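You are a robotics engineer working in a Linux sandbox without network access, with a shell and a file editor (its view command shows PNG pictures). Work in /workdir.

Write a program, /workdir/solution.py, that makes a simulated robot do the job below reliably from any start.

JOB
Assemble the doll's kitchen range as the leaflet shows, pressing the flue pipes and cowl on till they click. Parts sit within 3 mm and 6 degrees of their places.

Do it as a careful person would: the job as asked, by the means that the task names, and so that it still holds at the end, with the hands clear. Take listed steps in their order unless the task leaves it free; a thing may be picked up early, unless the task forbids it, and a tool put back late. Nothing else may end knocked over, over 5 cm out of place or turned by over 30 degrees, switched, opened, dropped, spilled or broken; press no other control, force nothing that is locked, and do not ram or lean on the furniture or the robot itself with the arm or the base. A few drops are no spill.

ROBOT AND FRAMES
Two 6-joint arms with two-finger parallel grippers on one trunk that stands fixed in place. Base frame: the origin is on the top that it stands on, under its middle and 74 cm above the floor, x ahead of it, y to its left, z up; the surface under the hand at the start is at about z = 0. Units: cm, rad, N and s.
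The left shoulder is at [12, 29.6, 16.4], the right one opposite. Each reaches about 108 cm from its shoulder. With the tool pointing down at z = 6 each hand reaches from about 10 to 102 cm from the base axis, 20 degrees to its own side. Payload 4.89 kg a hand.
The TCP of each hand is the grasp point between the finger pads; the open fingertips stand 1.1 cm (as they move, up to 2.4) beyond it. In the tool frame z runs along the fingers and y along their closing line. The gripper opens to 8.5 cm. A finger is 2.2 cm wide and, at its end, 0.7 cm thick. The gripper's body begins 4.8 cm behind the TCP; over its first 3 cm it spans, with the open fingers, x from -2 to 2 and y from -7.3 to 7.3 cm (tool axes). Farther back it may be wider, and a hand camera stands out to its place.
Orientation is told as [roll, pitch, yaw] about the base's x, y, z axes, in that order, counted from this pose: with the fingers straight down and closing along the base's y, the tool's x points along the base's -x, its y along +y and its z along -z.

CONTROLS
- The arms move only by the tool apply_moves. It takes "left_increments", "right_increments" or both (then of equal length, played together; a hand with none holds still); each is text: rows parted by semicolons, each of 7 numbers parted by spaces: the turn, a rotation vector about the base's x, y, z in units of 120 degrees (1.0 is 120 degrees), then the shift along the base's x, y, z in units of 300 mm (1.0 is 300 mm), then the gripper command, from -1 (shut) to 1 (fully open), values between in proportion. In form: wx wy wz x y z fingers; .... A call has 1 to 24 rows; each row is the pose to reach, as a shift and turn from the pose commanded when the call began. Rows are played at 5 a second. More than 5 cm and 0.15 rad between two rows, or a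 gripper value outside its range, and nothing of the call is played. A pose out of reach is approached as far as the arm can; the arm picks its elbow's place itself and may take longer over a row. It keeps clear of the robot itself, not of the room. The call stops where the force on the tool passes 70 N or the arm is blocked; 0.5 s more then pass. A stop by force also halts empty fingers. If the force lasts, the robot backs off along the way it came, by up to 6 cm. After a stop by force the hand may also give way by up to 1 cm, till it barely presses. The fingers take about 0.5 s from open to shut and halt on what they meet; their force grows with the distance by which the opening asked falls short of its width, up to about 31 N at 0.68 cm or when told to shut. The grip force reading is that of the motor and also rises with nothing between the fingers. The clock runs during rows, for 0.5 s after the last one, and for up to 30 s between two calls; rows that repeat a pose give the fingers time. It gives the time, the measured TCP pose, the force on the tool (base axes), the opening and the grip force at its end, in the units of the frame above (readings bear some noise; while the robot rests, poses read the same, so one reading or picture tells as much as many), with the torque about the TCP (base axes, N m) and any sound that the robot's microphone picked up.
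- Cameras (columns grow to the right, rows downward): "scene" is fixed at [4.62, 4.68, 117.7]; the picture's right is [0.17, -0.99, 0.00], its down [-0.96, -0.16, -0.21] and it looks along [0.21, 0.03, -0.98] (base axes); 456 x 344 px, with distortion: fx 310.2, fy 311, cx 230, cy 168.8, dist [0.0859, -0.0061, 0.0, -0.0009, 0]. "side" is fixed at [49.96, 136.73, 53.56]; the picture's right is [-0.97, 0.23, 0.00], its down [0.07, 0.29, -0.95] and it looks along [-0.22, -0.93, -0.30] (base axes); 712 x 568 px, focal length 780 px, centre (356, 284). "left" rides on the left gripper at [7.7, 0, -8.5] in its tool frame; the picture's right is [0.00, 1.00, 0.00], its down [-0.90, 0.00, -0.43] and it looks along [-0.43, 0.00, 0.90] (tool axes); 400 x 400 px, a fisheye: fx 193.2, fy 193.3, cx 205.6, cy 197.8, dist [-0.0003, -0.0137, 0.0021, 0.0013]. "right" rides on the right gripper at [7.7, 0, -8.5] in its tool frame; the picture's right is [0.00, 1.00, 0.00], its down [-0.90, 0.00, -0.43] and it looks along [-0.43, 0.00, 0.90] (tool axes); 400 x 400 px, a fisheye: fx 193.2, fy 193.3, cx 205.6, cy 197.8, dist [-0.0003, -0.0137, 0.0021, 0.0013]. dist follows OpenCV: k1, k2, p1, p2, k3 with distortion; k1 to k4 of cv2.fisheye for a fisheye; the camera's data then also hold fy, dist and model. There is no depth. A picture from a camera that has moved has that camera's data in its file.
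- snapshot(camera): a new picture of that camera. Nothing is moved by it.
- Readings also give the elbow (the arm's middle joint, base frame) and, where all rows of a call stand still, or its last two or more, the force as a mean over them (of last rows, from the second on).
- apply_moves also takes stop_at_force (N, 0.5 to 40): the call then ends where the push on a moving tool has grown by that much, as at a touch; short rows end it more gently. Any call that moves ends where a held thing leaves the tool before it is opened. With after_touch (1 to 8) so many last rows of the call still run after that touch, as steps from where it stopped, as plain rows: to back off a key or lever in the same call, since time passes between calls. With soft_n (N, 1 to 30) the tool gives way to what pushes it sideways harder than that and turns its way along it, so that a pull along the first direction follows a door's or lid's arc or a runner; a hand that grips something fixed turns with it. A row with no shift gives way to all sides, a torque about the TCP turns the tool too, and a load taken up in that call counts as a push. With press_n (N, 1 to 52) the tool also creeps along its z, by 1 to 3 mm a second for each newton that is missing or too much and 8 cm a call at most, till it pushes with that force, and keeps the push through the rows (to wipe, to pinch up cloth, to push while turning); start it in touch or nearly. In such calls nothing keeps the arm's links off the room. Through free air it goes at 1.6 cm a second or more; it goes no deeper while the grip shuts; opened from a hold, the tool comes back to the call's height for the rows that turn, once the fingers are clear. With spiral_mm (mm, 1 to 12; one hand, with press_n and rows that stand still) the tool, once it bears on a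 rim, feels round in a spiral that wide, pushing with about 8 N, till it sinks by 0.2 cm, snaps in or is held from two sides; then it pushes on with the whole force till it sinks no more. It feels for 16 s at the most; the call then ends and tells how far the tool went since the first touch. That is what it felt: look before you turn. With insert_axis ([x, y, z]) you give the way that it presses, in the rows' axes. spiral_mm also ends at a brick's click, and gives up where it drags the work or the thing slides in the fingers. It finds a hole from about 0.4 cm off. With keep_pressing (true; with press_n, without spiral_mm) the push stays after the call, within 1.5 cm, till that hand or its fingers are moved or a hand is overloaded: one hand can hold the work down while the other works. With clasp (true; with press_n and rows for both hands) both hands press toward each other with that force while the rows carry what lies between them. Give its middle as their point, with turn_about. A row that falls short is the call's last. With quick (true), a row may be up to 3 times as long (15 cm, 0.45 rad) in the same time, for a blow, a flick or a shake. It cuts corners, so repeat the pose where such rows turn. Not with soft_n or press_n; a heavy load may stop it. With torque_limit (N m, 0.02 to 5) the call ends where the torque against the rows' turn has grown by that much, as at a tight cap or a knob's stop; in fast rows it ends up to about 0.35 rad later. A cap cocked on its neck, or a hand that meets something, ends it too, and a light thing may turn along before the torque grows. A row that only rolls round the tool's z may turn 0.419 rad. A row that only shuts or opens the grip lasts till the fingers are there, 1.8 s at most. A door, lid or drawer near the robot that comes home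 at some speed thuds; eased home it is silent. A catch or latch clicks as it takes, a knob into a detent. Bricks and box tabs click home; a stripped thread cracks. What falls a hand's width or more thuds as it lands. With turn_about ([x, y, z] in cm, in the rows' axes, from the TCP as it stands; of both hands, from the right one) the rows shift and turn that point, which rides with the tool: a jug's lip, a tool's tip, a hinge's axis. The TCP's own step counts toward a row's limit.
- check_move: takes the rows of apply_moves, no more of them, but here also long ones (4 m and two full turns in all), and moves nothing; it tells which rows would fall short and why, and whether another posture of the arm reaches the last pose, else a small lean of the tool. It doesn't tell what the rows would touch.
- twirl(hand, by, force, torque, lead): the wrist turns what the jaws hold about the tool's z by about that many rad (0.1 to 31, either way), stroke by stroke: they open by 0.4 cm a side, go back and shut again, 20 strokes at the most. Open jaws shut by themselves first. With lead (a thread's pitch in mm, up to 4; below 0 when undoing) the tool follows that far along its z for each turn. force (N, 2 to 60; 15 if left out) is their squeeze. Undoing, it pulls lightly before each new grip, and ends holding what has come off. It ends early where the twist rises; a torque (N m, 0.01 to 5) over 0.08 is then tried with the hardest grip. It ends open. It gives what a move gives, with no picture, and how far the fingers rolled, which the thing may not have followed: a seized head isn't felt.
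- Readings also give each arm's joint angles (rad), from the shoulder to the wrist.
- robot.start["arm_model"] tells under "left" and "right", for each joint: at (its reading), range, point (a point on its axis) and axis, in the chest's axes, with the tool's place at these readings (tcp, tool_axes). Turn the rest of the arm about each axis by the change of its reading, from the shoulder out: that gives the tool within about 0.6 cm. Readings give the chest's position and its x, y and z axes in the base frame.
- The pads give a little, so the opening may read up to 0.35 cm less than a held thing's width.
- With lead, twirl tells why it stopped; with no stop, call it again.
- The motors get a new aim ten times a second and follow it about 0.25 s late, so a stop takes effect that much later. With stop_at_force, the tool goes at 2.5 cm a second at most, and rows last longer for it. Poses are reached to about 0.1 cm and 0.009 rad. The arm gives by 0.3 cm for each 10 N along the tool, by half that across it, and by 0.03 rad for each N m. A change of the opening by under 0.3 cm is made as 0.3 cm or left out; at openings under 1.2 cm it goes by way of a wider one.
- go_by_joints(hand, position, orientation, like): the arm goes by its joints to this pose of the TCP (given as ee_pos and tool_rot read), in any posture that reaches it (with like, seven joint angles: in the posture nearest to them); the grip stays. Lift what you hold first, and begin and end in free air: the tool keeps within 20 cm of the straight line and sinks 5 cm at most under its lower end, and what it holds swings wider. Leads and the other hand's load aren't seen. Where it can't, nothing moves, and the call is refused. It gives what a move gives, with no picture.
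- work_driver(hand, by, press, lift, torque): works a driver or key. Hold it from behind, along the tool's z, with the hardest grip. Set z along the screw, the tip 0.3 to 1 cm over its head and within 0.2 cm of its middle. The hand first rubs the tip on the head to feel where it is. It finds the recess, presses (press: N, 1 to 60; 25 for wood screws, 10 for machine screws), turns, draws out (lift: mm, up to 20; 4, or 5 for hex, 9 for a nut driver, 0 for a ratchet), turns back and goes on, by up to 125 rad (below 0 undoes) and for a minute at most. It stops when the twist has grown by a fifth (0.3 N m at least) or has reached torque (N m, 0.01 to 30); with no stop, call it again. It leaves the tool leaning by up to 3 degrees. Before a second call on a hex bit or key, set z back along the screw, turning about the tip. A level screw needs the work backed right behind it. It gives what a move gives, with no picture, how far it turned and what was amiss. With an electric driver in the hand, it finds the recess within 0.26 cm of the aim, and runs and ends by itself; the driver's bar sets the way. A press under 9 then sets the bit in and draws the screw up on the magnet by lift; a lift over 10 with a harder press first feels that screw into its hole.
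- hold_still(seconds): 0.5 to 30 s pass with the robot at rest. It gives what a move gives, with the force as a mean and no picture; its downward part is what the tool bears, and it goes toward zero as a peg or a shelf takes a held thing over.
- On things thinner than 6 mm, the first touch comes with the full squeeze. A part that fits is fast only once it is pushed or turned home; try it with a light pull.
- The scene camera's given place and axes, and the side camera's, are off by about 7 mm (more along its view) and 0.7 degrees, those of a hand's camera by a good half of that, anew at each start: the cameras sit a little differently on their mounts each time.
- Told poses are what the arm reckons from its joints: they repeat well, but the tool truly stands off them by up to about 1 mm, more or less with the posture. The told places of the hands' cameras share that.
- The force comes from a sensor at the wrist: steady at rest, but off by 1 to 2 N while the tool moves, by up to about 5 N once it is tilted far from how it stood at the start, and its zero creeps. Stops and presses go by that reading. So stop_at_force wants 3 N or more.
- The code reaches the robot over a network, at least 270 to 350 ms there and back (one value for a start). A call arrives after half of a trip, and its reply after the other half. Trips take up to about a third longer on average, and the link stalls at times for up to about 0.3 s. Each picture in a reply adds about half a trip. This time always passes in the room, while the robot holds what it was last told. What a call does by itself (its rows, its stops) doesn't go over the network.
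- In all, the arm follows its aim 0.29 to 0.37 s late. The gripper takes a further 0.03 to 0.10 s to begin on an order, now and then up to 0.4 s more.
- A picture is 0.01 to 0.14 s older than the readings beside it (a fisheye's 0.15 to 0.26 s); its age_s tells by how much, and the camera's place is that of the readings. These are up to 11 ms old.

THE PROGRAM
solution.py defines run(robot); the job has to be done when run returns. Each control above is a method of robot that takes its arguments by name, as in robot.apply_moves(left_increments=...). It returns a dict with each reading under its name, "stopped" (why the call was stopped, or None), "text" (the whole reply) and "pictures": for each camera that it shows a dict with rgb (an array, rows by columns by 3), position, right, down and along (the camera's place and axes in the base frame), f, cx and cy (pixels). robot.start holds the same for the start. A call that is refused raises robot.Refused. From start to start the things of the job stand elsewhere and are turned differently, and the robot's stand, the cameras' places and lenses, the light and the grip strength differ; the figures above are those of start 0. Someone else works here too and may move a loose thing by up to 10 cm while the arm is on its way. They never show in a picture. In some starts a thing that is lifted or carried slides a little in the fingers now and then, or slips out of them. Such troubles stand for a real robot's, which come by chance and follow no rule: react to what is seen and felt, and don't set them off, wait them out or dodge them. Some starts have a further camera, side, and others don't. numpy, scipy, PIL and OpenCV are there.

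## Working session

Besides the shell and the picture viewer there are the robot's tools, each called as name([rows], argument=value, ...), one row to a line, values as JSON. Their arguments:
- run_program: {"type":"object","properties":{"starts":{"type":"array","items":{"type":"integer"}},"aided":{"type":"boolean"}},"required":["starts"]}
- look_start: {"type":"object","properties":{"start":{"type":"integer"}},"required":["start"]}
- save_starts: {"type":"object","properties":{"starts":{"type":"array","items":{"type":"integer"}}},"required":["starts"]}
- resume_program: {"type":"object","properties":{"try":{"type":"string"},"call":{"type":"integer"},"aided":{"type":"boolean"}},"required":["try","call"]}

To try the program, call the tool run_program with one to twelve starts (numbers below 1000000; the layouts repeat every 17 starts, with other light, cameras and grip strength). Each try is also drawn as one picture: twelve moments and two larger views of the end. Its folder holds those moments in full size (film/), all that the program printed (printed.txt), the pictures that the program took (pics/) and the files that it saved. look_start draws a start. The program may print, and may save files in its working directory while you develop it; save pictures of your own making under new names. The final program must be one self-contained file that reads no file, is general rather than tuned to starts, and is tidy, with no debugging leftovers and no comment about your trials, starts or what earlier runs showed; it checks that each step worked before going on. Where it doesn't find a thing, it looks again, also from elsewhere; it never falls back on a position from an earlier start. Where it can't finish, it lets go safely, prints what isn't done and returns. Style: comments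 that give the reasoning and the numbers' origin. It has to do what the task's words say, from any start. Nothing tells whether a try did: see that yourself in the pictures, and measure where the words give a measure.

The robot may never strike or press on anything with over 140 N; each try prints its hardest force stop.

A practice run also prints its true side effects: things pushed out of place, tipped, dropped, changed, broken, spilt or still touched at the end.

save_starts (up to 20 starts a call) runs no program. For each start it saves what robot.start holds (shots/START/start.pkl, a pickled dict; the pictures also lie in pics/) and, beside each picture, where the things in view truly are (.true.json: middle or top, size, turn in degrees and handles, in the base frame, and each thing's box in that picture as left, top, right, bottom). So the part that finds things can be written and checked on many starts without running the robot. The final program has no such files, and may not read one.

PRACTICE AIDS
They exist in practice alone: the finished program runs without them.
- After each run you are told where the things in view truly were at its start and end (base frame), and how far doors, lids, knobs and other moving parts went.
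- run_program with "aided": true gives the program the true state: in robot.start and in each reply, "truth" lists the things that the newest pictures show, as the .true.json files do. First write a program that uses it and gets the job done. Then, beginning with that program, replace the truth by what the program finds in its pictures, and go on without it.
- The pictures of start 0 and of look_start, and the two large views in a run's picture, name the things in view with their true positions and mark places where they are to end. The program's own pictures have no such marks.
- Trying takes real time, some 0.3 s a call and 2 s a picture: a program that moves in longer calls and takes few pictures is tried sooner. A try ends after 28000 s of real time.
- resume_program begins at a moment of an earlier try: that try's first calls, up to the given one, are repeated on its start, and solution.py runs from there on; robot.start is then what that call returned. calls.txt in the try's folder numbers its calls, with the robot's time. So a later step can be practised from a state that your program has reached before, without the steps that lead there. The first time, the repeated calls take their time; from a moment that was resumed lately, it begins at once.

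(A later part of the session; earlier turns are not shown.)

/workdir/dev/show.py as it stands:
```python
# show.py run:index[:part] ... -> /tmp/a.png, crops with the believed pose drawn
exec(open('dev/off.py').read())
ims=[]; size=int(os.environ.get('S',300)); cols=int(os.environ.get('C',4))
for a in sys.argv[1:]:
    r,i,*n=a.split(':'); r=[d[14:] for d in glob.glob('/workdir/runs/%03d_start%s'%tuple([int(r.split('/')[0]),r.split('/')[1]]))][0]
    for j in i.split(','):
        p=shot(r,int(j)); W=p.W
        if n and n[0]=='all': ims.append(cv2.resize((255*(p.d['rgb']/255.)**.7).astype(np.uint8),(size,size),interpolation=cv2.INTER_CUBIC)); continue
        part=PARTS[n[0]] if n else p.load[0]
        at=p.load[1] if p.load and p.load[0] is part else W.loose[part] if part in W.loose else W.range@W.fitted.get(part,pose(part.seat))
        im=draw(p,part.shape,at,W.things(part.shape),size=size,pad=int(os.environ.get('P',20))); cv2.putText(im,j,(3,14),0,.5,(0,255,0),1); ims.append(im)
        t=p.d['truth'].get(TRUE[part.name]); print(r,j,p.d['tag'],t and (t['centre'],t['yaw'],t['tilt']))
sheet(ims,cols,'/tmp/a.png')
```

```bash
cd /workdir && cat src/65_find.py
```

```text
# --------------------------------------------------------------------------
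# Finding: each pixel is likened to the kit's paints, and drawings of a part,
# in every way that it can lie, are matched to the patches of its paint.
# --------------------------------------------------------------------------

# Mean and spread of each paint's tone, beside that of the table in the same
# light: the logarithms of brightness, of red over blue and of green over both.
TONES = {"table": ((0, 0, 0), (0.07, 0.02, 0.01)), "board": ((-0.23, 0.2, 0.04), (0.08, 0.02, 0.01)),
         "black": ((-1, -0.08, -0.02), (0.27, 0.07, 0.02)), "coal": ((-1.25, 0.15, -0.07), (0.27, 0.18, 0.04)),
         "silver": ((-0.2, -0.07, -0.01), (0.4, 0.06, 0.02)), "loaf": ((-0.46, 0.85, 0.08), (0.12, 0.1, 0.03)),
         "cream": ((0.02, 0.09, 0.03), (0.15, 0.04, 0.015)), "brass": ((-0.75, 1, 0.28), (0.35, 0.33, 0.1)),
         "copper": ((-0.7, 0.85, -0.05), (0.55, 0.35, 0.05)), "blue": ((-0.66, -0.64, 0), (0.25, 0.17, 0.03)),
         "lining": ((-1, 1.1, -0.08), (0.7, 0.45, 0.07)),
         "green": ((-1.3, -0.12, 0.3), (0.5, 0.1, 0.1)), "slate": ((-0.72, -0.15, -0.03), (0.22, 0.05, 0.02))}
PAINTS = list(TONES)[2:]
GROUNDS = {"table": 3, "board": 3, "slate": 3, "black": 10}  # what parts may lie on, and how much likelier it is than a part
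ANY, SEEN = len(PAINTS), len(PAINTS) + 1  # two more layers of a picture's paints
EDGES_ALONE = 0.13  # edges alone agree more easily than edges and paints, by about so much
SEARCHED = ((-6, 54), (-58, 58))  # the table between the robot's bases, the leaflet and its edges


def tone_of(colours):
    return np.log(colours + 8) @ np.float32([[1 / 3, 1, -0.5], [1 / 3, 0, 1], [1 / 3, -1, -0.5]])


def local_median(tone, counted, window):
    """The other pixels are set to the lowest and the highest value in turn, which doesn't
    sway it, and a few of them to the whole picture's level, for where none is counted."""
    scale, level = np.float32([80, 200, 400]), np.median(tone[counted | ~counted.any()], axis=0)
    others = np.array([0, 255] * 10 + [128])[np.cumsum(~counted).reshape(400, 400, 1) % 21]
    coded = np.clip(np.where(counted[..., None], (tone - level) * scale + 128.5, others), 0, 255)
    return (cv2.medianBlur(np.uint8(coded), window) - np.float32(128)) / scale + level


def backdrop(picture, things):
    """The depth and paint that each pixel would have if there were only these things."""
    pixels = np.stack(np.meshgrid(*[np.arange(0.5, 400, 2)] * 2), axis=-1).reshape(-1, 2)
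    rays = picture.rays(pixels)
    depths, paints = first_hits([*things, (picture.hand, picture.tool)], picture.eye, rays)
    unseen = ~picture.in_field(pixels) | picture.behind_arms(rays, depths)
    depths[unseen], paints[unseen] = 0, ""
    return (each.reshape(200, 200).repeat(2, axis=0).repeat(2, axis=1) for each in (depths, paints))


def tones(picture, world):
    """The picture's tones with the light taken out, and masks of where each kind of bare ground would be seen."""
    _, paints = backdrop(picture, world.fixed())
    if world.range is None:
        paints[paints == "table"] = "board"
    masks = {ground: np.uint8(paints == ground) for ground in GROUNDS}
    tone = tone_of(picture.image)
    light = tone - masks["board"][..., None] * np.float32(TONES["board"][0])
    pale = cv2.erode(masks["table"] + masks["board"], np.ones((5, 5))) > 0
    rough = local_median(light, pale, 201)
    if world.range is not None:
        # Then over 10 cm, with dark pixels counted a quarter: the hob would fill most of that.
        counted = pale & ((light - rough)[..., 0] > -0.4) | pale & (np.arange(400) % 4 == 0)
        rough = local_median(light, counted, int(5 * picture.focal[0] / (picture.eye[2] + 2)) * 2 + 1)
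    return tone - rough, masks


def density(tone, mean, spread):
    return (1 + (((tone - np.float32(mean)) / np.float32(spread)) ** 2).sum(axis=-1) / 6) ** -4.5 / np.prod(spread)


def paint_layers(picture, world):
    """For each pixel how like each paint it is, how unlike the ground, and whether it is seen."""
    if picture.paints is None:
        tone, masks = tones(picture, world)
        ground = 1e-9
        for name, mask in masks.items():
            mean, spread = TONES[name]
            shadow = density(tone, np.add(mean, (-0.3, 0, 0)), np.multiply(spread, (2, 1.5, 1.5)))
            ground = ground + cv2.dilate(mask, np.ones((5, 5))) * GROUNDS[name] * (density(tone, mean, spread) + shadow / 6)
        each = np.dstack([density(tone, *TONES[paint]) for paint in PAINTS])
        best = each.max(axis=-1, keepdims=True)
        painted = best / (best + ground[..., None])
        layers = np.dstack([painted * np.sqrt(each / best), painted, np.ones((400, 400))])
        picture.paints = np.uint8(255 * layers * cv2.erode(sum(masks.values()), np.ones((5, 5)))[..., None])
    return picture.paints


def layers_at(picture, world, points):
    column, row = np.moveaxis(np.clip(picture.pixels(points).round().astype(int), 0, 399), -1, 0)
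    return paint_layers(picture, world)[row, column].astype(np.float32) / 255


class Patch:
    """The paints about a point of a picture, on a grid that suits a shape's size."""

    def __init__(self, picture, world, shape, middle, slide):
        self.shape, self.eye, self.slide = shape, picture.eye, slide
        cells = np.stack(np.meshgrid(*[np.arange(-18 - slide, 19 + slide)] * 2), axis=-1)
        self.grid = middle + (shape.radius + 0.4) / 17 * cells @ swing(Z, middle - self.eye)[:, :2].T
        self.layers = layers_at(picture, world, self.grid)
        self.rays = unit(self.grid[slide:slide + 37, slide:slide + 37].reshape(-1, 3) - self.eye)

    def match(self, at):
        """Slides a drawing of the shape over the patch. Gives the best share of pixels that agree,
        among those in the drawing and the painted ones just outside it, and where that is."""
        paints = first_hits([(self.shape, at)], self.eye, self.rays)[1].reshape(37, 37)

        def overlap(layer, mask):
            return cv2.matchTemplate(np.ascontiguousarray(self.layers[..., layer]), np.float32(mask), cv2.TM_CCORR)

        inside = paints != ""
        filled = ndimage.binary_fill_holes(inside)
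        ring = ndimage.binary_dilation(filled, iterations=3) & ~filled
        agree = sum(overlap(PAINTS.index(paint), paints == paint) for paint in np.unique(paints[inside]))
        share = agree / (0.7 * overlap(SEEN, inside) + 0.3 * inside.sum() + overlap(ANY, ring) + 1)
        row, column = np.unravel_index(share.argmax(), share.shape)
        return share.max(), self.grid[row + 18, column + 18]


def sighted(world, shape, rotation, eye, point):
    """The pose of a shape that lies on the line of sight through a point."""
    for _ in range(2):
        at = world.laid(shape, rotation, point)
        point = eye + (point - eye) * (apply(at, shape.centre)[2] - eye[2]) / (point[2] - eye[2])
    return world.laid(shape, rotation, point)


def showing(pictures, point, things):
    """The pictures that show a point, the nearest first."""
    pictures = [p for p in pictures if np.linalg.norm(p.eye - point) < 42 and p.shows(point, things)]
    return sorted(pictures, key=lambda p: np.linalg.norm(p.eye - point))


def paint_map(pictures, world):
    """The paints as from above, just over the board or the fitted hob, at 0.4 cm a cell; near pictures count most."""
    grid = np.stack(np.meshgrid(*(np.arange(*span, 0.4) for span in SEARCHED), [1.6], indexing="ij"), axis=-1)[:, :, 0]
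    over_hob = world.ground(grid.reshape(-1, 3) + HOB_TOP * Z).reshape(grid.shape[:2]) > HOB_TOP
    grid[over_hob] += HOB_TOP * Z
    total = sum(layers_at(p, world, grid) * (30 / np.linalg.norm(grid - p.eye, axis=-1, keepdims=True)) ** 10
                for p in pictures)
    return grid, total / (total[..., SEEN:] + 0.02)


def spots(shape, grid, layers):
    """Where there are patches of a shape's main paint that have about its size. The tin has two."""
    paint = sum(layers[..., PAINTS.index(name)] for name in ({*shape.paints} if "loaf" in shape.paints else shape.paints[:1]))
    heat = ndimage.gaussian_filter(paint, shape.radius) - 0.7 * ndimage.gaussian_filter(paint, 2.5 * shape.radius)
    peaks = (heat == ndimage.maximum_filter(heat, 7)) & (heat > 0.2 * heat.max()) & (heat > 0.02)
    return grid[peaks][np.argsort(-heat[peaks])[:12]]


def settle(part, guess, pictures, world, reaches=(4, 3, 2, 2)):
    """Fits a loose part. Where that comes near to a way in which it can lie, it does lie so."""
    things, part = world.things(part.shape), part.plain
    shape = part.shape
    at, found = fit(shape, guess, leeway((0.5, 0.5, 0.15), (6, 6, 15)), pictures, things, reaches)
    lying = []
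    for rest in rests(part):
        down = min(((at @ spin)[:3, :3] @ -rest[2] for spin in part.turns), key=lambda d: d[2])
        if down[2] < -0.5:
            lying += world.leanings(shape, swing(down, -Z) @ at[:3, :3], apply(at, shape.centre))
    guess = min(lying, key=lambda p: gap(p, at)[1], default=None)
    if guess is None or gap(guess, at)[1] > 35:
        return at, found
    slack = 0.5 if len(world.tilts(shape, apply(at, shape.centre), 30)) == 1 else 2
    snapped = fit(shape, guess, leeway((0.3, 0.3, 0.04), (slack, slack, 8)), pictures, things, (3, 2))
    return snapped if snapped[1] > found - 0.1 else (at, found)


def rolled(kettle, at, pictures, things):
    """The kettle is nearly a ball, so only its bow and spout tell how it is turned: of all
    rotations, it has the one that puts the bow on thin dark lines and the spout on blue."""
    belly, radius = 1.35 * Z, 1.65
    bow, spout = (np.vstack([apply(rod.at, spread(rod.half[2], 0.25)[:, None] * Z) for rod in kettle.wires if rod.paint == paint])
                  for paint in ("black", "blue"))

    def scores(middle, rotations):
        total = np.zeros(len(rotations))
        for picture in pictures:
            tone, ahead = tone_of(picture.image), middle - picture.eye
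            size = int(0.45 * picture.focal[0] / np.linalg.norm(ahead)) * 2 + 1
            column, row = np.clip(picture.pixels(middle), size, 399 - size).astype(int)
            dark = cv2.morphologyEx(tone[..., 0], cv2.MORPH_BLACKHAT, np.ones((size, size))) / 0.3
            blue = 1.3 - (tone[..., 1] - np.median(tone[row - size:row + size, column - size:column + size, 1])) / 0.35
            for marks, layer in ((bow, dark), (spout, blue)):
                points = middle + (marks - belly) @ rotations.transpose(0, 2, 1)
                seen = np.linalg.norm(np.cross(unit(points - picture.eye), ahead), axis=-1) > radius
                seen |= ((points - middle) @ ahead < 0) & (marks is bow)
                layer = ndimage.gaussian_filter(np.clip(layer, 0, 1), 1)
                total += (seen * (ndimage.map_coordinates(layer, picture.pixels(points).T[::-1], order=1).T - 0.25)).mean(axis=1)
        return total

    middle, results = apply(at, belly), []
    rotations = Rotation.from_quat(np.random.default_rng(0).normal(size=(30000, 4))).as_matrix()  # about 7 degrees apart
    score = scores(middle, rotations)
    for _ in range(3):
        best = rotations[score.argmax()]
        score[np.einsum("nij,ij->n", rotations, best) > 1 + 2 * np.cos(np.radians(22))] = -np.inf
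        results.append(fit(kettle.figure(at), pose(middle - best @ belly, best), leeway((0.2, 0.2, 0.1), 6), pictures, things)[0])
    return max(results, key=lambda result: scores(apply(result, belly), result[None, :3, :3])[0])


def spun(part, at, pictures, things):
    """Turns a round part about its axis to where its wires stand out most from what lies beside them."""
    marks = np.vstack([apply(rod.at, spread(rod.half[2], 0.1)[:, None] * Z) for rod in part.wires])
    spins = [pose(rotation=about(Z, a)) for a in range(360)]
    points, score = np.array([apply(at @ spin, marks) for spin in spins]), np.zeros(len(spins))
    for picture in pictures:
        away = (points - picture.eye).reshape(-1, 3)
        front = first_hits([(part.plain.shape, at), (picture.hand, picture.tool)], picture.eye, unit(away))[0]
        seen = (front > np.linalg.norm(away, axis=1)).reshape(len(spins), -1)
        tone = tone_of(cv2.remap(picture.image, np.float32(picture.pixels(points)), None, cv2.INTER_LINEAR))
        odd = (tone - ndimage.median_filter(tone, (51, 1, 1), mode="wrap")) / (0.1, 0.1, 0.02)
        score += (np.minimum(np.linalg.norm(odd, axis=2), 4) * seen).sum(axis=1) / np.linalg.norm(away[0]) ** 2
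    return at @ spins[ndimage.gaussian_filter1d(score, 2, mode="wrap").argmax()]


def creases_found(shape, at, pictures, things):
    found = []
    for picture in pictures:
        points, steps, plain = picture.outline(shape, at, things)
        if np.count_nonzero(plain == 0):
            misses, sure = picture.edges_beside(points[plain == 0], steps[plain == 0], 2)
            found += list(sure * np.exp(-0.5 * misses ** 2))
    return np.mean(found) if found else 1.0


def merit(part, at, found, pictures, world):
    """How well a pose explains the pictures' paints and edges, from 0 to 1. Some
    parts look much the same upside down, and few do lie so: that counts for less."""
    shape = part.plain.shape
    paint = np.mean([Patch(p, world, shape, apply(at, shape.centre), 1).match(at)[0] for p in pictures])
    usual = at[2, 2] > 0.6 or part.is_door or "pipe" in part.name
    if usual and part.name == "ash pan":  # only the creases of its hollow tell its top from its bottom
        paint *= min(1, creases_found(shape, at, pictures, world.things(shape)) / 0.55)
    skin = apply(at, shape.skin)
    lies = abs((skin[:, 2] - world.ground(skin)).min()) < 0.3
    return paint * (0.3 + 0.7 * found) * (1 if usual else 0.85) * (1 if lies else 0.75)


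def recognise(part, point, pictures, world):
    """The merit and pose of a part, if it is the thing that lies at about this point."""
    plain, shape, pictures = part.plain, part.plain.shape, showing(pictures, point, world.fixed())[:3]
    if not pictures:
        return 0.0, None
    patch, tries = Patch(pictures[0], world, shape, point, 12), []
    for rest, tilt in itertools.product(rests(plain), world.tilts(shape, point, 14)):
        matches = [(*patch.match(sighted(world, shape, tilt @ rotation, patch.eye, point)), tilt @ rotation)
                   for rotation in headings(plain, rest)]
        shares = np.array([match[0] for match in matches])
        peaks = np.flatnonzero(shares == ndimage.maximum_filter1d(shares, 3, mode="wrap"))
        tries += [(*matches[i], rest is rests(plain)[0]) for i in peaks[np.argsort(-shares[peaks])[:4]]]
    tries.sort(key=lambda t: -t[0])
    results = [(0.0, None)]
    for share, where, rotation, _ in [t for t in tries if t[3]][:2] + [t for t in tries if not t[3]][:4]:
        if share > max(0.2, 0.7 * tries[0][0]):
            at, found = settle(part, sighted(world, shape, rotation, patch.eye, where), pictures, world)
            results.append((merit(part, at, found, pictures, world), at))
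    return max(results, key=lambda r: r[0])


def find_range(pictures):
    """The range's rough pose: it is the only green thing on the table, and it faces the robot."""
    world = World()
    grid, layers = paint_map(pictures, world)
    heat = ndimage.gaussian_filter(layers[..., PAINTS.index("green")], 10)
    point = grid.reshape(-1, 3)[heat.argmax()]
    picture = min(pictures, key=lambda p: np.linalg.norm(p.eye - point))
    height = BOARD_TOP + RANGE.centre[2]

    def at_height(p):
        return picture.eye + (p - picture.eye) * (height - picture.eye[2]) / (p[2] - picture.eye[2])

    def standing(p, yaw):
        return pose(at_height(p) - about(Z, yaw) @ RANGE.centre, about(Z, yaw))

    patch = Patch(picture, world, RANGE, at_height(point), 12)
    share, where, yaw = max(((*patch.match(standing(point, yaw)), yaw) for yaw in range(-40, 41, 5)), key=lambda t: t[0])
    for p in pictures:
        p.paints = None  # they were worked out without the board
    return standing(where, yaw) if share > 0.4 else None


def yellowness(door, at, pictures, things=()):
    """How much yellower than the ring about it a door's knob is, where it would be seen."""
    spot, total = apply(at, door.pinches[0].point), 0
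    for p in pictures:
        if first_hits([(door.shape, at), *things], p.eye, unit([spot - p.eye]))[1][0] == "brass":
            ring = np.array([swing(Z, spot - p.eye) @ about(Z, a) @ X for a in range(0, 360, 45)])
            pixels = np.float32(p.pixels(spot + np.array([0.2 * ring, 0.9 * ring])))
            inner, outer = tone_of(cv2.remap(p.image, pixels, None, cv2.INTER_LINEAR)) @ (0, 1, 3)
            total += np.percentile(inner, 75) - np.median(outer) - 0.25
    return total


def pattern(door, at, pictures, things):
    """How well it agrees with a pose that a door's front has a pattern and its back is plain."""
    plate, total = door.shape.solids[0], 0
    grid = np.array(list(itertools.product([0], *[np.linspace(-0.8, 0.8, 25)] * 2))) * plate.half
    for p in pictures:
        facing = -unit(p.eye - apply(at, plate.at[:3, 3])) @ at[:3, 0]
        points = apply(at @ plate.at, grid - np.sign(facing) * plate.half * X)
        depths = first_hits([*things, (p.hand, p.tool)], p.eye, unit(points - p.eye))[0]
        seen = ndimage.binary_erosion((depths > np.linalg.norm(points - p.eye, axis=1)).reshape(25, 25), iterations=2, border_value=1)
        if abs(facing) > 0.3 and seen.mean() > 0.2:
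            tone = tone_of(cv2.remap(p.image, np.float32(p.pixels(points)).reshape(25, 25, 2), None, cv2.INTER_LINEAR))
            busy = np.linalg.norm(tone - ndimage.median_filter(tone, (7, 7, 1)), axis=-1)[seen].mean()
            total += np.sign(facing) * seen.mean() * np.clip(np.log(busy / 0.035), -0.7, 0.7)  # 0.01 behind, 0.1 in front
    return total


def faced(door, at, pictures, things):
    """A door's plate fits four ways round. Its knob and its pattern tell which is right, and the
    knob can't be in anything. Where they don't tell, it stays as it is, or else it is upright."""
    def likelihood(way):
        sunk = min(0, distances(things, apply(way, door.pinches[0].point)[None], 1)[0] - 0.1)
        return yellowness(door, way, pictures, things) + pattern(door, way, pictures, things) + 2 * sunk + 0.3 * (way is at) + 0.05 * way[2, 2]

    middle = apply(at, door.shape.solids[0].at[:3, 3])
    best = max(at, *(turned(at, about(axis, 180), middle) for axis in at[:3, :3].T), key=likelihood)
    return at if best is at else fit(door.shape, best, leeway(0.3, 8), pictures, things, (4, 3, 2, 2))[0]


def oriented(part, at, pictures, things):
    """The pose of a part whose outline doesn't tell how it is turned."""
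    method = faced if part.is_door else rolled if part.glossy else spun if part.wires else None
    return method(part, at, pictures, things) if method and pictures else at


def in_holder(part, guess, pictures, world, least_yellow):
    """The merit and pose of a door, if it stands at about this pose or the other way round. Its faces
    then look like the board, so its edges tell, and the yellow of its knob which way it faces."""
    shape, middle = part.shape, apply(guess, part.shape.solids[0].at[:3, 3])
    views = showing(pictures, middle + Z, world.fixed())[:4]
    guess = max(guess, turned(guess, about(Z, 180), middle), key=lambda at: yellowness(part, at, views))
    at, found = fit(shape, guess, leeway((0.1, 0.2, 0.03), (0.5, 1.5, 0.7)), views, world.things(shape), (3, 3, 2, 2))
    return (found - EDGES_ALONE, at) if views and yellowness(part, at, views) > least_yellow else (0.0, None)


def identify(parts, pictures, world):
    """Enters the parts that the pictures show. Parts of one paint can pass
    for each other, so the places are shared out for the best sum of merits."""
    grid, layers = paint_map(pictures, world)
    places, claims = [], {}
    for row, part in enumerate(parts):
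        results = [recognise(part, point, pictures, world) for point in spots(part.shape, grid, layers)]
        results += [in_holder(part, world.board @ pose(holder.centre * (1, 1, 0)), pictures, world, 0.2)
                    for holder, slot in HOLDERS.items() if part.is_door and 0 < slot - 2 * part.shape.high[1] < 0.5]
        for score, at in results:
            if score > 0.2:
                middle = apply(at, part.shape.centre)
                column = next((i for i, p in enumerate(places) if np.linalg.norm(p - middle) < 1.6), len(places))
                places[column:column + 1] = [middle]
                claims[row, column] = max(claims.get((row, column), (0, None)), (score, at), key=lambda r: r[0])
    merits = np.array([[claims.get((row, column), [0])[0] for column in range(len(places))] for row in range(len(parts))])
    for row, column in sorted(zip(*linear_sum_assignment(-merits ** 2)), key=lambda pair: -merits[pair]):
        others = [(part.shape, at) for part, at in world.loose.items()]
        if merits[row, column] and distances(others, places[column][None], 2)[0] > 0.9:
            world.loose[parts[row]] = claims[row, column][1]
            world.met.add(parts[row].name)
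```

```bash
cd /workdir && P=30 ./py dev/show.py "24/224:59,60,61,76,77,78:cover" "24/217:27,36,41,46,59,68:oven door"
```

```text
024_start224 59 look<inspect<find<fit_part ([29.3, -13.7, 1.9], 18.0, 124)
024_start224 60 look<inspect<find<fit_part ([29.3, -13.7, 1.9], 18.0, 124)
024_start224 61 look<inspect<find<fit_part ([29.3, -13.7, 1.9], 18.0, 124)
024_start224 76 look<inspect<find<fit_part ([29.3, -13.7, 1.9], 18.0, 124)
024_start224 77 look<inspect<find<fit_part ([29.3, -13.7, 1.9], 18.0, 124)
024_start224 78 look<inspect<find<fit_part ([29.3, -13.7, 1.9], 18.0, 124)
024_start217 27 look<inspect<find<fit_part ([42.8, 17.0, 2.6], 111.0, 90)
024_start217 36 look<inspect<review_beside<fit_part ([42.8, 17.0, 2.6], 111.0, 90)
024_start217 41 look<inspect<find<fit_part ([42.9, 17.0, 2.6], 110.0, 91)
024_start217 46 look<inspect<find<fit_part ([42.9, 16.9, 2.6], 110.0, 90)
024_start217 59 look<inspect<find<fit_part ([43.1, 16.9, 2.5], 109.0, 91)
024_start217 68 look<inspect<find<fit_part ([43.1, 16.9, 2.5], 110.0, 90)
```

View /tmp/a.png

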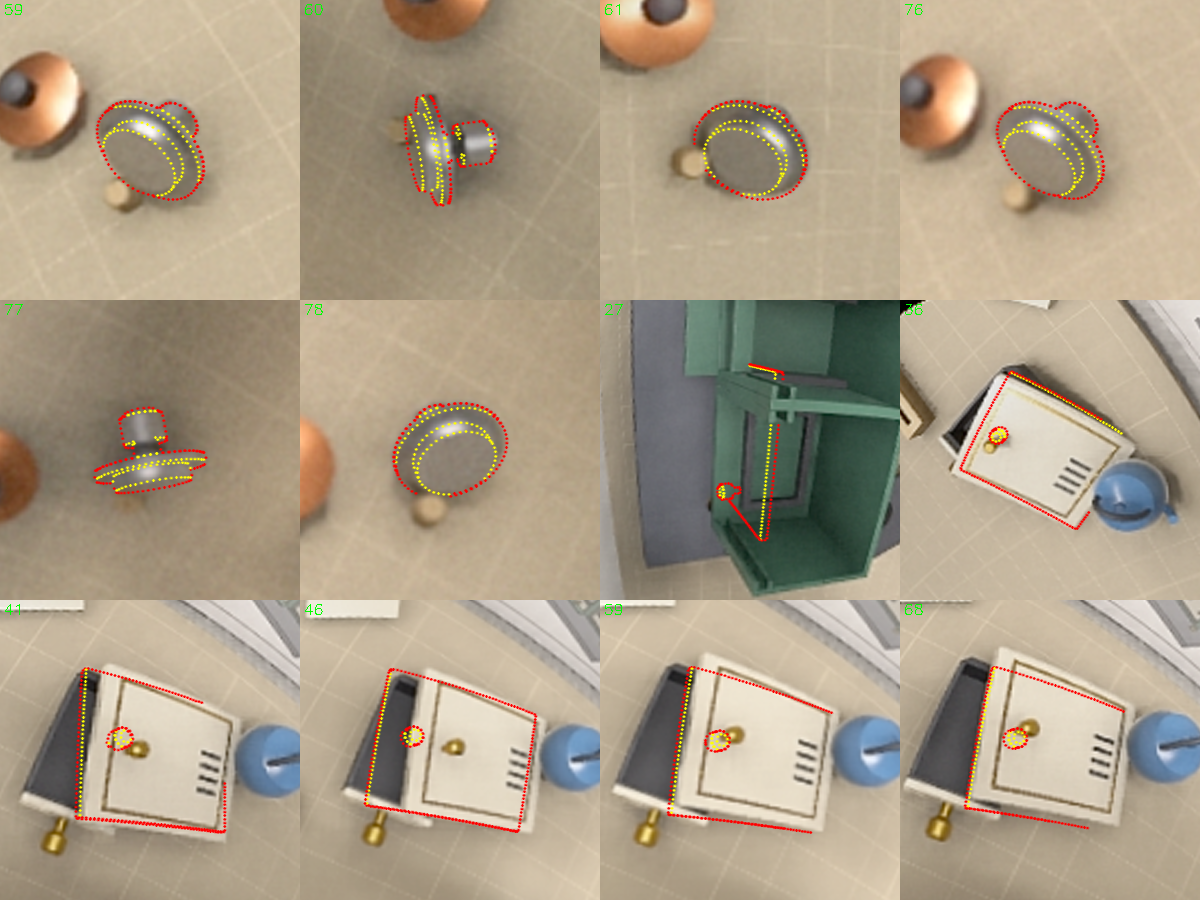

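```bash
cd /workdir && ./py dev/story.py "24/214:oven door:2500" "24/215:fire door:2500" "24/218:fire door:2500" "24/218:oven door:1500" "24/221:hob:2500" "24/216:fire door:1500"; sed -n '/FORCED DROP/,$p' runs/024_start217/log.txt | cut -c1-170 | head -42
```

```text
== 24/214 oven door i0.61 p24<37.0 32.0 3.7 t0> 
  150 MOVE! (5.26) 0/0 DROP [slip] i0.00 p27<28.4 21.7 1.2 t90> i0.00 Snear i0.54 
  221 MOVE (0 -2.83 2.78) 4/66 [no free way was found for the right arm] [slip] i0.59 p35<28.3 21.8 1.2 t90> 
  270 MOVE (0 -1.74 2.78) 4/66 [no free way was found for the right arm] i0.47 p38<28.2 21.9 1.2 t90> 
  333 MOVE (0 -2.83 2.78) 4/66 [no free way was found for the right arm] i0.52 
  396 MOVE (0 -1.74 2.78) 4/66 [no free way was found for the right arm] i0.92 p44<28.1 21.9 1.2 t90> 
  461 MOVE (0 -2.83 2.78) 4/66 [no free way was found for the right arm] i0.50 p47<28.1 22.0 1.2 t90> 
  527 MOVE (0 -1.74 2.78) 4/66 [no free way was found for the right arm] i0.91 p50<28.0 22.2 1.2 t90> 
  592 MOVE (0 -2.83 2.78) 4/66 [no free way was found for the right arm] i0.92 
  659 MOVE (0 -1.74 2.78) 4/66 [no free way was found for the right arm] i0.59 p56<28.0 22.3 1.2 t90> 
  725 MOVE (0 -2.83 2.78) 4/66 [no free way was found for the right arm] i0.48 p59<27.8 22.4 1.2 t90> 
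  789 MOVE (0 -1.74 2.78) 4/66 [no free way was found for the right arm] i0.51 p62<27.8 22.5 1.2 t90> 
  854 MOVE (0 -2.83 2.78) 4/66 [no free way was found for the right arm] i0.46 
  920 MOVE (0 -1.74 2.78) 4/66 [no free way was found for the right arm] i0.57 p68<27.8 22.6 1.2 t90> 
  985 MOVE (0 -2.83 2.78) 4/66 [no free way was found for the right arm] i0.50 p71<27.7 22.8 1.2 t90> 
  1049 MOVE (0 -1.74 2.78) 19/51 FAILED oven door Traceback (most recent call last):
== 24/215 fire door i0.81 p37<44.8 38.3 1.3 t90> 
  281 MOVE (0 -1.53 1.89) 27/30 DROP [slip] i0.45 p40<47.1 18.9 1.5 t90> i0.80 i0.40 
  355 MOVE! (-0.78 -1.08 1.89) 41/45 DROP [slip] i0.00 p45<43.8 5.4 1.5 t90> i0.00 Snear i0.55 i0.53 
  443 MOVE! (-0.78 -1.08 1.89) 44/45 [the fire door did not go in] i0.45 p68<44.1 5.3 1.5 t90> i0.48 i0.56 
  661 MOVE! (-0.78 -1.08 1.89) 59/30 [the fire door did not go in] i0.57 p86<44.4 5.1 1.5 t90> i0.56 
  896 MOVE! (-0.78 -1.08 1.89) 45/45 FAILED fire door Traceback (most recent call last):
== 24/218 fire door i0.78 p44<45.9 12.7 1.3 t90> 
  507 MOVE (0 -1.53 1.89) 27/30 DROP [slip] i0.59 p47<43.6 6.0 1.5 t90> i0.53 
  557 MOVE (-0.78 -1.08 1.89) 0/0 i0.61 p51<43.3 -13.2 1.5 t90> 
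  621 MOVE! (-0.78 -1.08 1.89) 44/45 [the fire door did not go in] i0.84 p67<43.4 -13.5 1.5 t90> 
  822 MOVE! (-0.78 -1.08 1.89) 42/45 [the fire door did not go in] i0.87 p83<43.6 -13.7 1.5 t90> 
  1025 MOVE! (-0.78 -1.08 1.89) 57/41 FAILED fire door Traceback (most recent call last):
== 24/218 oven door i0.56 p24<37.0 32.0 3.7 t0> 
  156 MOVE! (5.26) 0/0 DROP [slip] i0.00 p27<27.9 18.7 1.3 t88> i0.80 i0.51 
  214 MOVE (0 -1.74 2.78) 40/39 i0.53 p32<43.2 -13.0 1.2 t90> 
  295 MOVE (0 -2.83 2.78) 34/36 i0.80 p35<27.5 -0.2 5.4 t90> 
  377 MOVE! (5.26) 47/45 pushT 0.01 chk p43 0.80 DONE oven door 379.60
== 24/221 hob i0.45 p42<39.1 19.5 1.9 t0> 
  418 MOVE! (0.85) 0/0 DROP [slip] chk p45 0.30 i0.00 p47<36.1 8.4 1.6 t169> i0.00 Snear i0.54 i0.65 shove i0.64 p55<37.1 10.0 1.6 t169> i0.48 i0.54 i0.58 shove i0.59 p60<37.1 16.1 1.6 t169> shove i0.64 p62<36.2 17.4 1.6 t169> i0.61 shove i0.65 p65<36.3 18.4 1.6 t169> i0.60 
  774 MOVE (0 4.50 0.33) 46/65 i0.34 p69<36.2 25.0 4.8 t32> i0.24 Snear i0.12 p74<36.0 24.4 4.6 t30> i0.11 Sall i0.76 i0.81 
  1013 MOVE (0 -4.50 0.85) 60/70 FAILED hob Traceback (most recent call last):
== 24/216 fire door i0.64 p50<41.7 24.6 1.3 t90> 
  434 MOVE (0 -0.43 1.89) 26/30 DROP [slip] i0.92 p53<38.8 -7.8 1.5 t90> i0.92 
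  489 MOVE (-0.78 -1.08 1.89) 1/0 i0.62 p57<35.3 -23.1 1.5 t90> 
  540 MOVE! (-0.78 -1.08 1.89) 59/30 [the fire door did not go in] i0.60 p73<35.5 -23.3 1.5 t90> 
  753 MOVE! (-0.78 -1.08 1.89) 59/30 pushT -0.06 chk p89 0.74 DONE fire door 515.30
 177 p25 c100 FORCED DROP oven door (23.45 0.76 18.15)
 177 p25 c100 trouble the held thing left the tool
 190 p27 c107 hunt oven door 0.00 0 0.07 0.31 (27.24 5.65 2.62) (-0.48 0.04 0.88)
 190 p27 c107 inspect oven door 0.00 (0.36 3.41)
 197 p28 c110 hunt oven door 0.00 0 0.04 0.24 (26.61 4.87 1.34) (-0.33 -0.63 0.71)
 197 p28 c110 inspect oven door 0.00 (0.26 3.62)
 207 p30 c116 search near oven door True
 218 p32 c122 hunt oven door 0.00 0 0.43 0.87 (44.16 14.98 2.65) (0.96 0.15 -0.22)
 218 p32 c122 inspect oven door 0.87 (10.66 173.69)
 225 p33 c125 hunt oven door 0.48 0.67 0.50 0.93 (42.67 17.35 1.71) (-0.93 -0.36 0.01)
 225 p33 c125 inspect oven door 0.48 (3.78 135.77)
 234 p34 c130 hunt oven door 0.45 0.56 0.48 0.92 (42.68 17.34 1.73) (-0.93 -0.36 0.01)
 234 p34 c130 inspect oven door 0.45 (1.28 175.73)
 242 p35 c133 inspect ash pan 0.27 (1.67 90.51)
 245 p36 c136 inspect kettle 0.62 (0.27 1.48)
 250 p37 c139 inspect kettle 0.61 (0.61 44.55)
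 255 p38 c142 inspect kettle 0.60 (0.36 47.40)
 255 p38 c142 move oven door right False (-0.78 -2.32 2.78) 2.00 15.48 0.00
 280 p39 c150 hover 0.59 0.28 [0.29 0.29 0.08|0.1 1.9 2.6]
 291 p39 c156 down True [0.09 -0.04 0.41|-0.1 0.2 0.2] (-0.80 -0.80 3.00)
 291 p39 c156 trouble the fingers met something on their way to the oven door
 302 p41 c165 hunt oven door 0.37 0.36 0.41 0.58 (42.21 18.08 1.42) (-0.98 -0.19 0.07)
 302 p41 c165 inspect oven door 0.37 (1.09 172.62)
 311 p42 c170 hunt oven door 0.38 0.45 0.51 0.73 (42.56 17.91 1.05) (0.94 0.33 -0.01)
 311 p42 c170 inspect oven door 0.38 (1.77 159.15)
 321 p43 c175 hunt oven door 0.34 0.36 0.46 0.71 (42.59 17.81 2.03) (0.94 0.34 -0.00)
 321 p43 c175 inspect oven door 0.71 (0.48 10.35)
 321 p43 c175 move oven door left True (-0.78 -2.32 2.78) 2.30 60.20 30.00
 355 p44 c186 hover 0.77 0.15 [-0.00 0.07 0.00|-0.1 0.2 -1.5]
 365 p44 c192 down True [0.07 -0.13 1.74|-0.0 0.0 0.1] (-1.30 -0.50 -0.80)
 365 p44 c192 trouble the fingers met something on their way to the oven door
 377 p46 c201 hunt oven door 0.40 0.42 0.41 0.64 (42.60 17.78 2.19) (-0.94 -0.33 0.01)
 377 p46 c201 inspect oven door 0.40 (1.65 179.68)
 385 p47 c204 hunt oven door 0.39 0.43 0.49 0.71 (42.57 17.87 1.03) (0.94 0.34 -0.02)
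 385 p47 c204 inspect oven door 0.39 (1.58 178.95)
 393 p48 c209 hunt oven door 0.42 0.46 0.39 0.61 (42.52 17.77 2.27) (-0.93 -0.36 -0.05)
 393 p48 c209 inspect oven door 0.42 (1.16 179.67)
 393 p48 c209 move oven door left False (-0.78 -2.32 2.78) 2.00 3.78 0.00
 408 p49 c212 hover 0.59 0.34 [0.01 0.06 0.04|-1.4 -0.2 1.7]
 419 p49 c218 down True [0.05 -0.05 0.88|0.1 0.1 -0.0] (0.90 -1.10 0.90)
 419 p49 c218 trouble the fingers met something on their way to the oven door
 433 p51 c229 hunt oven door 0.40 0.46 0.40 0.58 (42.32 18.10 1.71) (0.97 0.16 -0.21)
```

```bash
cd /workdir && sed -n '/ 621 /,/did not go in/p' runs/024_start218/log.txt | cut -c1-200 | head -50;  sed -n '/^ 753 /,/DONE/p' runs/024_start216/log.txt | cut -c1-200 | tail -32
```

```text
 621 p51 c319 inspect fire door 0.61 (0.29 1.14)
 621 p51 c319 move fire door left True (-0.78 -1.08 1.89) 2.30 44.06 45.00
 627 p52 c324 hover 0.86 0.55 [0.03 0.03 0.02|-0.2 -0.0 -0.1]
 639 p52 c330 down False [0.03 0.01 -0.03|0.2 0.0 -0.0] (-1.80 1.90 1.30)
 641 p52 c331 shut 0.65 0.70 (-1.60 1.70 1.50)
 650 p53 c336    TRUTH held (0.02 -0.19 -0.05) tool (0.02 -0.19 0.05) tilt 1 0
 650 p53 c336 load 0.62 [0.02 -0.00 -0.01|0.2 -0.5 -0.0]
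 650 p53 c336 range 0.67 [0.07 -0.02 0.00|-0.0 -0.0 -0.0]
 658 p53 c341 probe (0.00 0.00 0.00) True 1.38 [-0.07 -0.02 -0.05|0.0 -0.3 -0.0] [-0.07 0.00 1.38|0.0 -0.3 -0.0] (1.80 -3.10 -1.90) 0.65
 660 p54 c343    TRUTH held (-0.00 -0.27 -0.09) tool (0.07 -0.27 0.06) tilt 1 0
 660 p54 c343 load 0.66 [0.03 -0.00 -0.00|0.1 -0.7 -0.0]
 660 p54 c343 range 0.68 [0.01 0.00 0.01|-0.0 -0.0 -0.1]
 668 p54 c348 probe (-0.08 0.00 0.00) True 1.40 [0.06 0.03 -0.03|0.1 0.1 0.1] [0.04 0.02 1.40|0.1 0.1 0.1] (1.50 -2.80 -2.20) 0.65
 670 p55 c350    TRUTH held (-0.02 -0.23 -0.07) tool (0.07 -0.23 0.03) tilt 2 0
 670 p55 c350 load 0.55 [-0.01 -0.00 -0.01|-0.1 1.5 0.0]
 670 p55 c350 range 0.66 [0.01 0.01 0.00|-0.0 0.0 0.1]
 678 p55 c355 probe (0.08 0.00 0.00) True 1.35 [-0.03 -0.04 0.02|-0.5 0.0 -0.3] [-0.02 -0.02 1.35|-0.5 -0.1 -0.3] (1.70 -3.20 -2.10) 0.65
 680 p56 c357    TRUTH held (-0.05 -0.26 -0.11) tool (0.11 -0.26 0.05) tilt 2 0
 680 p56 c357 load 0.65 [0.02 0.00 -0.01|-0.1 0.9 0.0]
 680 p56 c357 range 0.69 [0.01 -0.00 -0.00|-0.0 0.0 -0.0]
 688 p56 c362 probe (0.00 -0.08 0.00) True 1.33 [-0.03 -0.01 0.08|-0.2 0.2 -0.3] [-0.05 -0.01 1.33|-0.3 -0.3 -0.3] (1.10 -3.00 -2.00) 0.65
 690 p57 c364    TRUTH held (-0.04 -0.21 -0.07) tool (0.08 -0.21 0.02) tilt 2 0
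 690 p57 c364 load 0.62 [0.01 0.00 -0.01|-0.2 0.9 0.0]
 690 p57 c364 range 0.70 [-0.03 0.01 0.01|-0.0 -0.0 -0.1]
 699 p57 c369 probe (0.00 0.08 0.00) True 1.36 [0.06 0.01 -0.02|0.1 0.1 -0.2] [0.04 0.00 1.36|0.1 0.1 -0.2] (1.50 -3.30 -2.00) 0.65
 700 p58 c371    TRUTH held (-0.01 -0.26 -0.09) tool (0.07 -0.26 0.05) tilt 1 0
 700 p58 c371 load 0.66 [0.00 -0.00 -0.01|-0.2 1.0 0.0]
 700 p58 c371 range 0.71 [0.02 -0.01 0.01|-0.0 -0.0 -0.1]
 709 p58 c376 probe (-0.08 -0.08 0.00) True 1.36 [0.00 -0.06 -0.01|0.0 0.2 -0.1] [-0.01 -0.04 1.36|0.0 0.2 -0.1] (1.20 -2.80 -2.50) 0.65
 711 p59 c378    TRUTH held (0.03 -0.28 -0.09) tool (0.04 -0.28 0.08) tilt 2 0
 711 p59 c378 load 0.63 [-0.01 0.00 -0.01|-0.2 0.8 0.0]
 711 p59 c378 range 0.70 [-0.00 0.01 0.02|-0.0 -0.0 -0.0]
 719 p59 c383 probe (-0.08 0.08 0.00) True 1.29 [0.02 0.03 0.07|0.0 0.0 -0.1] [-0.00 0.04 1.29|0.0 -0.1 -0.1] (1.50 -2.60 -2.30) 0.65
 721 p60 c385    TRUTH held (-0.01 -0.27 -0.09) tool (0.07 -0.27 0.06) tilt 3 0
 721 p60 c385 load 0.59 [-0.02 -0.00 -0.00|-0.2 1.5 0.0]
 721 p60 c385 range 0.69 [-0.00 0.00 0.01|-0.0 0.0 0.0]
 729 p60 c390 probe (0.08 -0.08 0.00) True 1.30 [0.03 0.01 -0.02|-0.2 -0.0 0.2] [0.02 -0.01 1.30|-0.2 -0.1 0.2] (1.20 -3.10 -2.20) 0.65
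 731 p61 c392    TRUTH held (0.03 -0.22 -0.07) tool (0.03 -0.22 0.07) tilt 4 0
 731 p61 c392 load 0.52 [-0.01 -0.00 -0.01|-0.2 1.5 0.0]
 731 p61 c392 range 0.69 [-0.00 -0.02 -0.01|-0.0 -0.0 -0.0]
 739 p61 c397 probe (0.08 0.08 0.00) True 1.41 [0.04 0.05 -0.03|-0.4 -0.2 0.3] [0.03 -0.00 1.41|-0.4 -0.1 0.3] (1.40 -3.70 -3.40) 0.65
 741 p62 c399    TRUTH held (0.02 -0.28 -0.15) tool (0.09 -0.28 0.11) tilt 5 0
 741 p62 c399 load 0.50 [-0.01 0.00 -0.01|-0.2 1.5 0.0]
 741 p62 c399 range 0.70 [-0.00 0.01 0.00|-0.0 -0.0 0.0]
 750 p62 c404 probe (-0.16 0.00 0.00) True 1.24 [0.02 0.01 -0.01|-0.1 0.3 0.1] [0.01 0.02 1.24|-0.1 0.2 0.1] (1.40 -2.90 -2.20) 0.65
 752 p63 c406    TRUTH held (-0.04 -0.31 -0.19) tool (0.16 -0.31 0.10) tilt 6 0
 752 p63 c406 load 0.52 [-0.01 -0.00 -0.01|-0.1 1.6 0.0]
 752 p63 c406 range 0.67 [0.01 0.01 0.01|-0.0 -0.0 0.0]
 760 p63 c411 probe (0.16 0.00 0.00) True 1.26 [0.05 -0.01 -0.06|0.2 -0.3 -0.4] [0.04 -0.01 1.26|0.2 -0.3 -0.4] (1.30 -3.10 -2.00) 0.65
 762 p64 c413    TRUTH held (0.02 -0.27 -0.19) tool (0.12 -0.27 0.14) tilt 6 0
 841 p81 c509 load 0.53 [0.01 -0.00 0.01|-0.1 -0.0 -0.0]
 841 p81 c509 range 0.73 [-0.02 -0.02 -0.02|-0.0 -0.0 0.1]
 848 p81 c514 probe (-0.08 0.08 0.00) True 1.36 [-0.00 -0.06 -0.01|-0.0 -0.3 0.0] [-0.00 -0.05 1.36|-0.0 -0.3 0.0] (-1.20 0.80 1.40) 0.63
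 850 p82 c516    TRUTH held (-0.05 -0.25 -0.03) tool (0.06 -0.25 0.00) tilt 1 0
 850 p82 c516 load 0.53 [0.01 0.00 0.01|0.0 -0.1 -0.0]
 850 p82 c516 range 0.69 [0.01 0.01 -0.01|-0.0 -0.0 -0.1]
 858 p82 c521 probe (0.08 -0.08 0.00) True 1.33 [-0.06 -0.00 -0.07|-0.1 -0.2 0.2] [-0.06 -0.03 1.33|-0.1 -0.2 0.2] (-0.90 0.60 1.90) 0.63
 860 p83 c523    TRUTH held (-0.07 -0.22 -0.03) tool (0.08 -0.22 -0.01) tilt 1 0
 860 p83 c523 load 0.53 [0.01 0.00 0.01|-0.1 0.0 0.0]
 860 p83 c523 range 0.70 [0.00 -0.03 -0.02|-0.0 -0.0 -0.0]
 868 p83 c528 probe (0.08 0.08 0.00) True 1.24 [0.02 0.10 0.04|-0.2 -0.1 -0.2] [-0.03 0.11 1.24|-0.1 -0.1 -0.2] (-1.00 1.40 0.70) 0.63
 870 p84 c530    TRUTH held (-0.03 -0.20 -0.03) tool (0.04 -0.20 0.02) tilt 1 0
 870 p84 c530 load 0.53 [0.01 -0.00 0.01|-0.0 0.0 -0.0]
 870 p84 c530 range 0.68 [-0.01 -0.00 -0.00|-0.0 -0.0 0.0]
 878 p84 c535 probe (-0.16 0.00 0.00) True 1.35 [0.02 0.04 -0.04|0.3 0.0 0.2] [0.01 0.03 1.35|0.3 0.0 0.2] (-1.20 0.70 1.90) 0.63
 880 p85 c537    TRUTH held (-0.03 -0.25 0.01) tool (0.02 -0.25 -0.02) tilt 2 0
 880 p85 c537 load 0.55 [0.00 0.00 0.01|0.0 0.0 0.0]
 880 p85 c537 range 0.71 [0.02 0.03 -0.02|-0.0 -0.1 -0.0]
 887 p85 c542 probe (0.16 0.00 0.00) True 1.34 [0.01 -0.06 0.01|-0.2 -0.1 0.2] [0.01 -0.07 1.34|-0.2 -0.1 0.2] (-1.00 0.50 1.40) 0.63
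 889 p86 c544    TRUTH held (-0.04 -0.26 -0.07) tool (0.07 -0.26 0.04) tilt 2 0
 889 p86 c544 load 0.52 [0.01 -0.00 0.01|-0.0 0.0 -0.0]
 889 p86 c544 range 0.73 [-0.00 -0.02 -0.00|-0.0 -0.0 -0.1]
 897 p86 c549 probe (0.00 -0.16 0.00) True 1.34 [-0.05 -0.06 0.03|0.4 0.0 -0.1] [-0.04 -0.02 1.34|0.4 0.0 -0.1] (-1.50 1.00 1.30) 0.63
 899 p87 c551    TRUTH held (-0.03 -0.27 -0.07) tool (0.06 -0.27 0.05) tilt 2 0
 899 p87 c551 load 0.57 [0.01 -0.00 0.01|-0.0 -0.1 0.0]
 899 p87 c551 range 0.73 [0.01 0.01 -0.01|-0.0 -0.0 0.1]
 909 p87 c556 probe (0.00 0.16 0.00) False -0.24 [0.08 0.01 -0.05|0.4 -0.0 -0.2] [0.01 0.01 -0.24|0.4 -0.0 -0.2] (-1.30 0.90 0.20) 0.63
 931 p87 c569 push True -0.06 (-0.30 0.80 0.80)
 943 p89 c579    TRUTH seat (0.03 -0.03 0.01) yaw -90.00 tilt 0
 943 p89 c579 range 0.70 [-0.06 -0.03 -0.02|0.0 0.0 0.1]
 943 p89 c579 check fire door 0.74 0.78 [0.06 0.02 -0.01|-0.0 -0.3 0.1]
 943 p89 c579 DONE fire door 515.30
```

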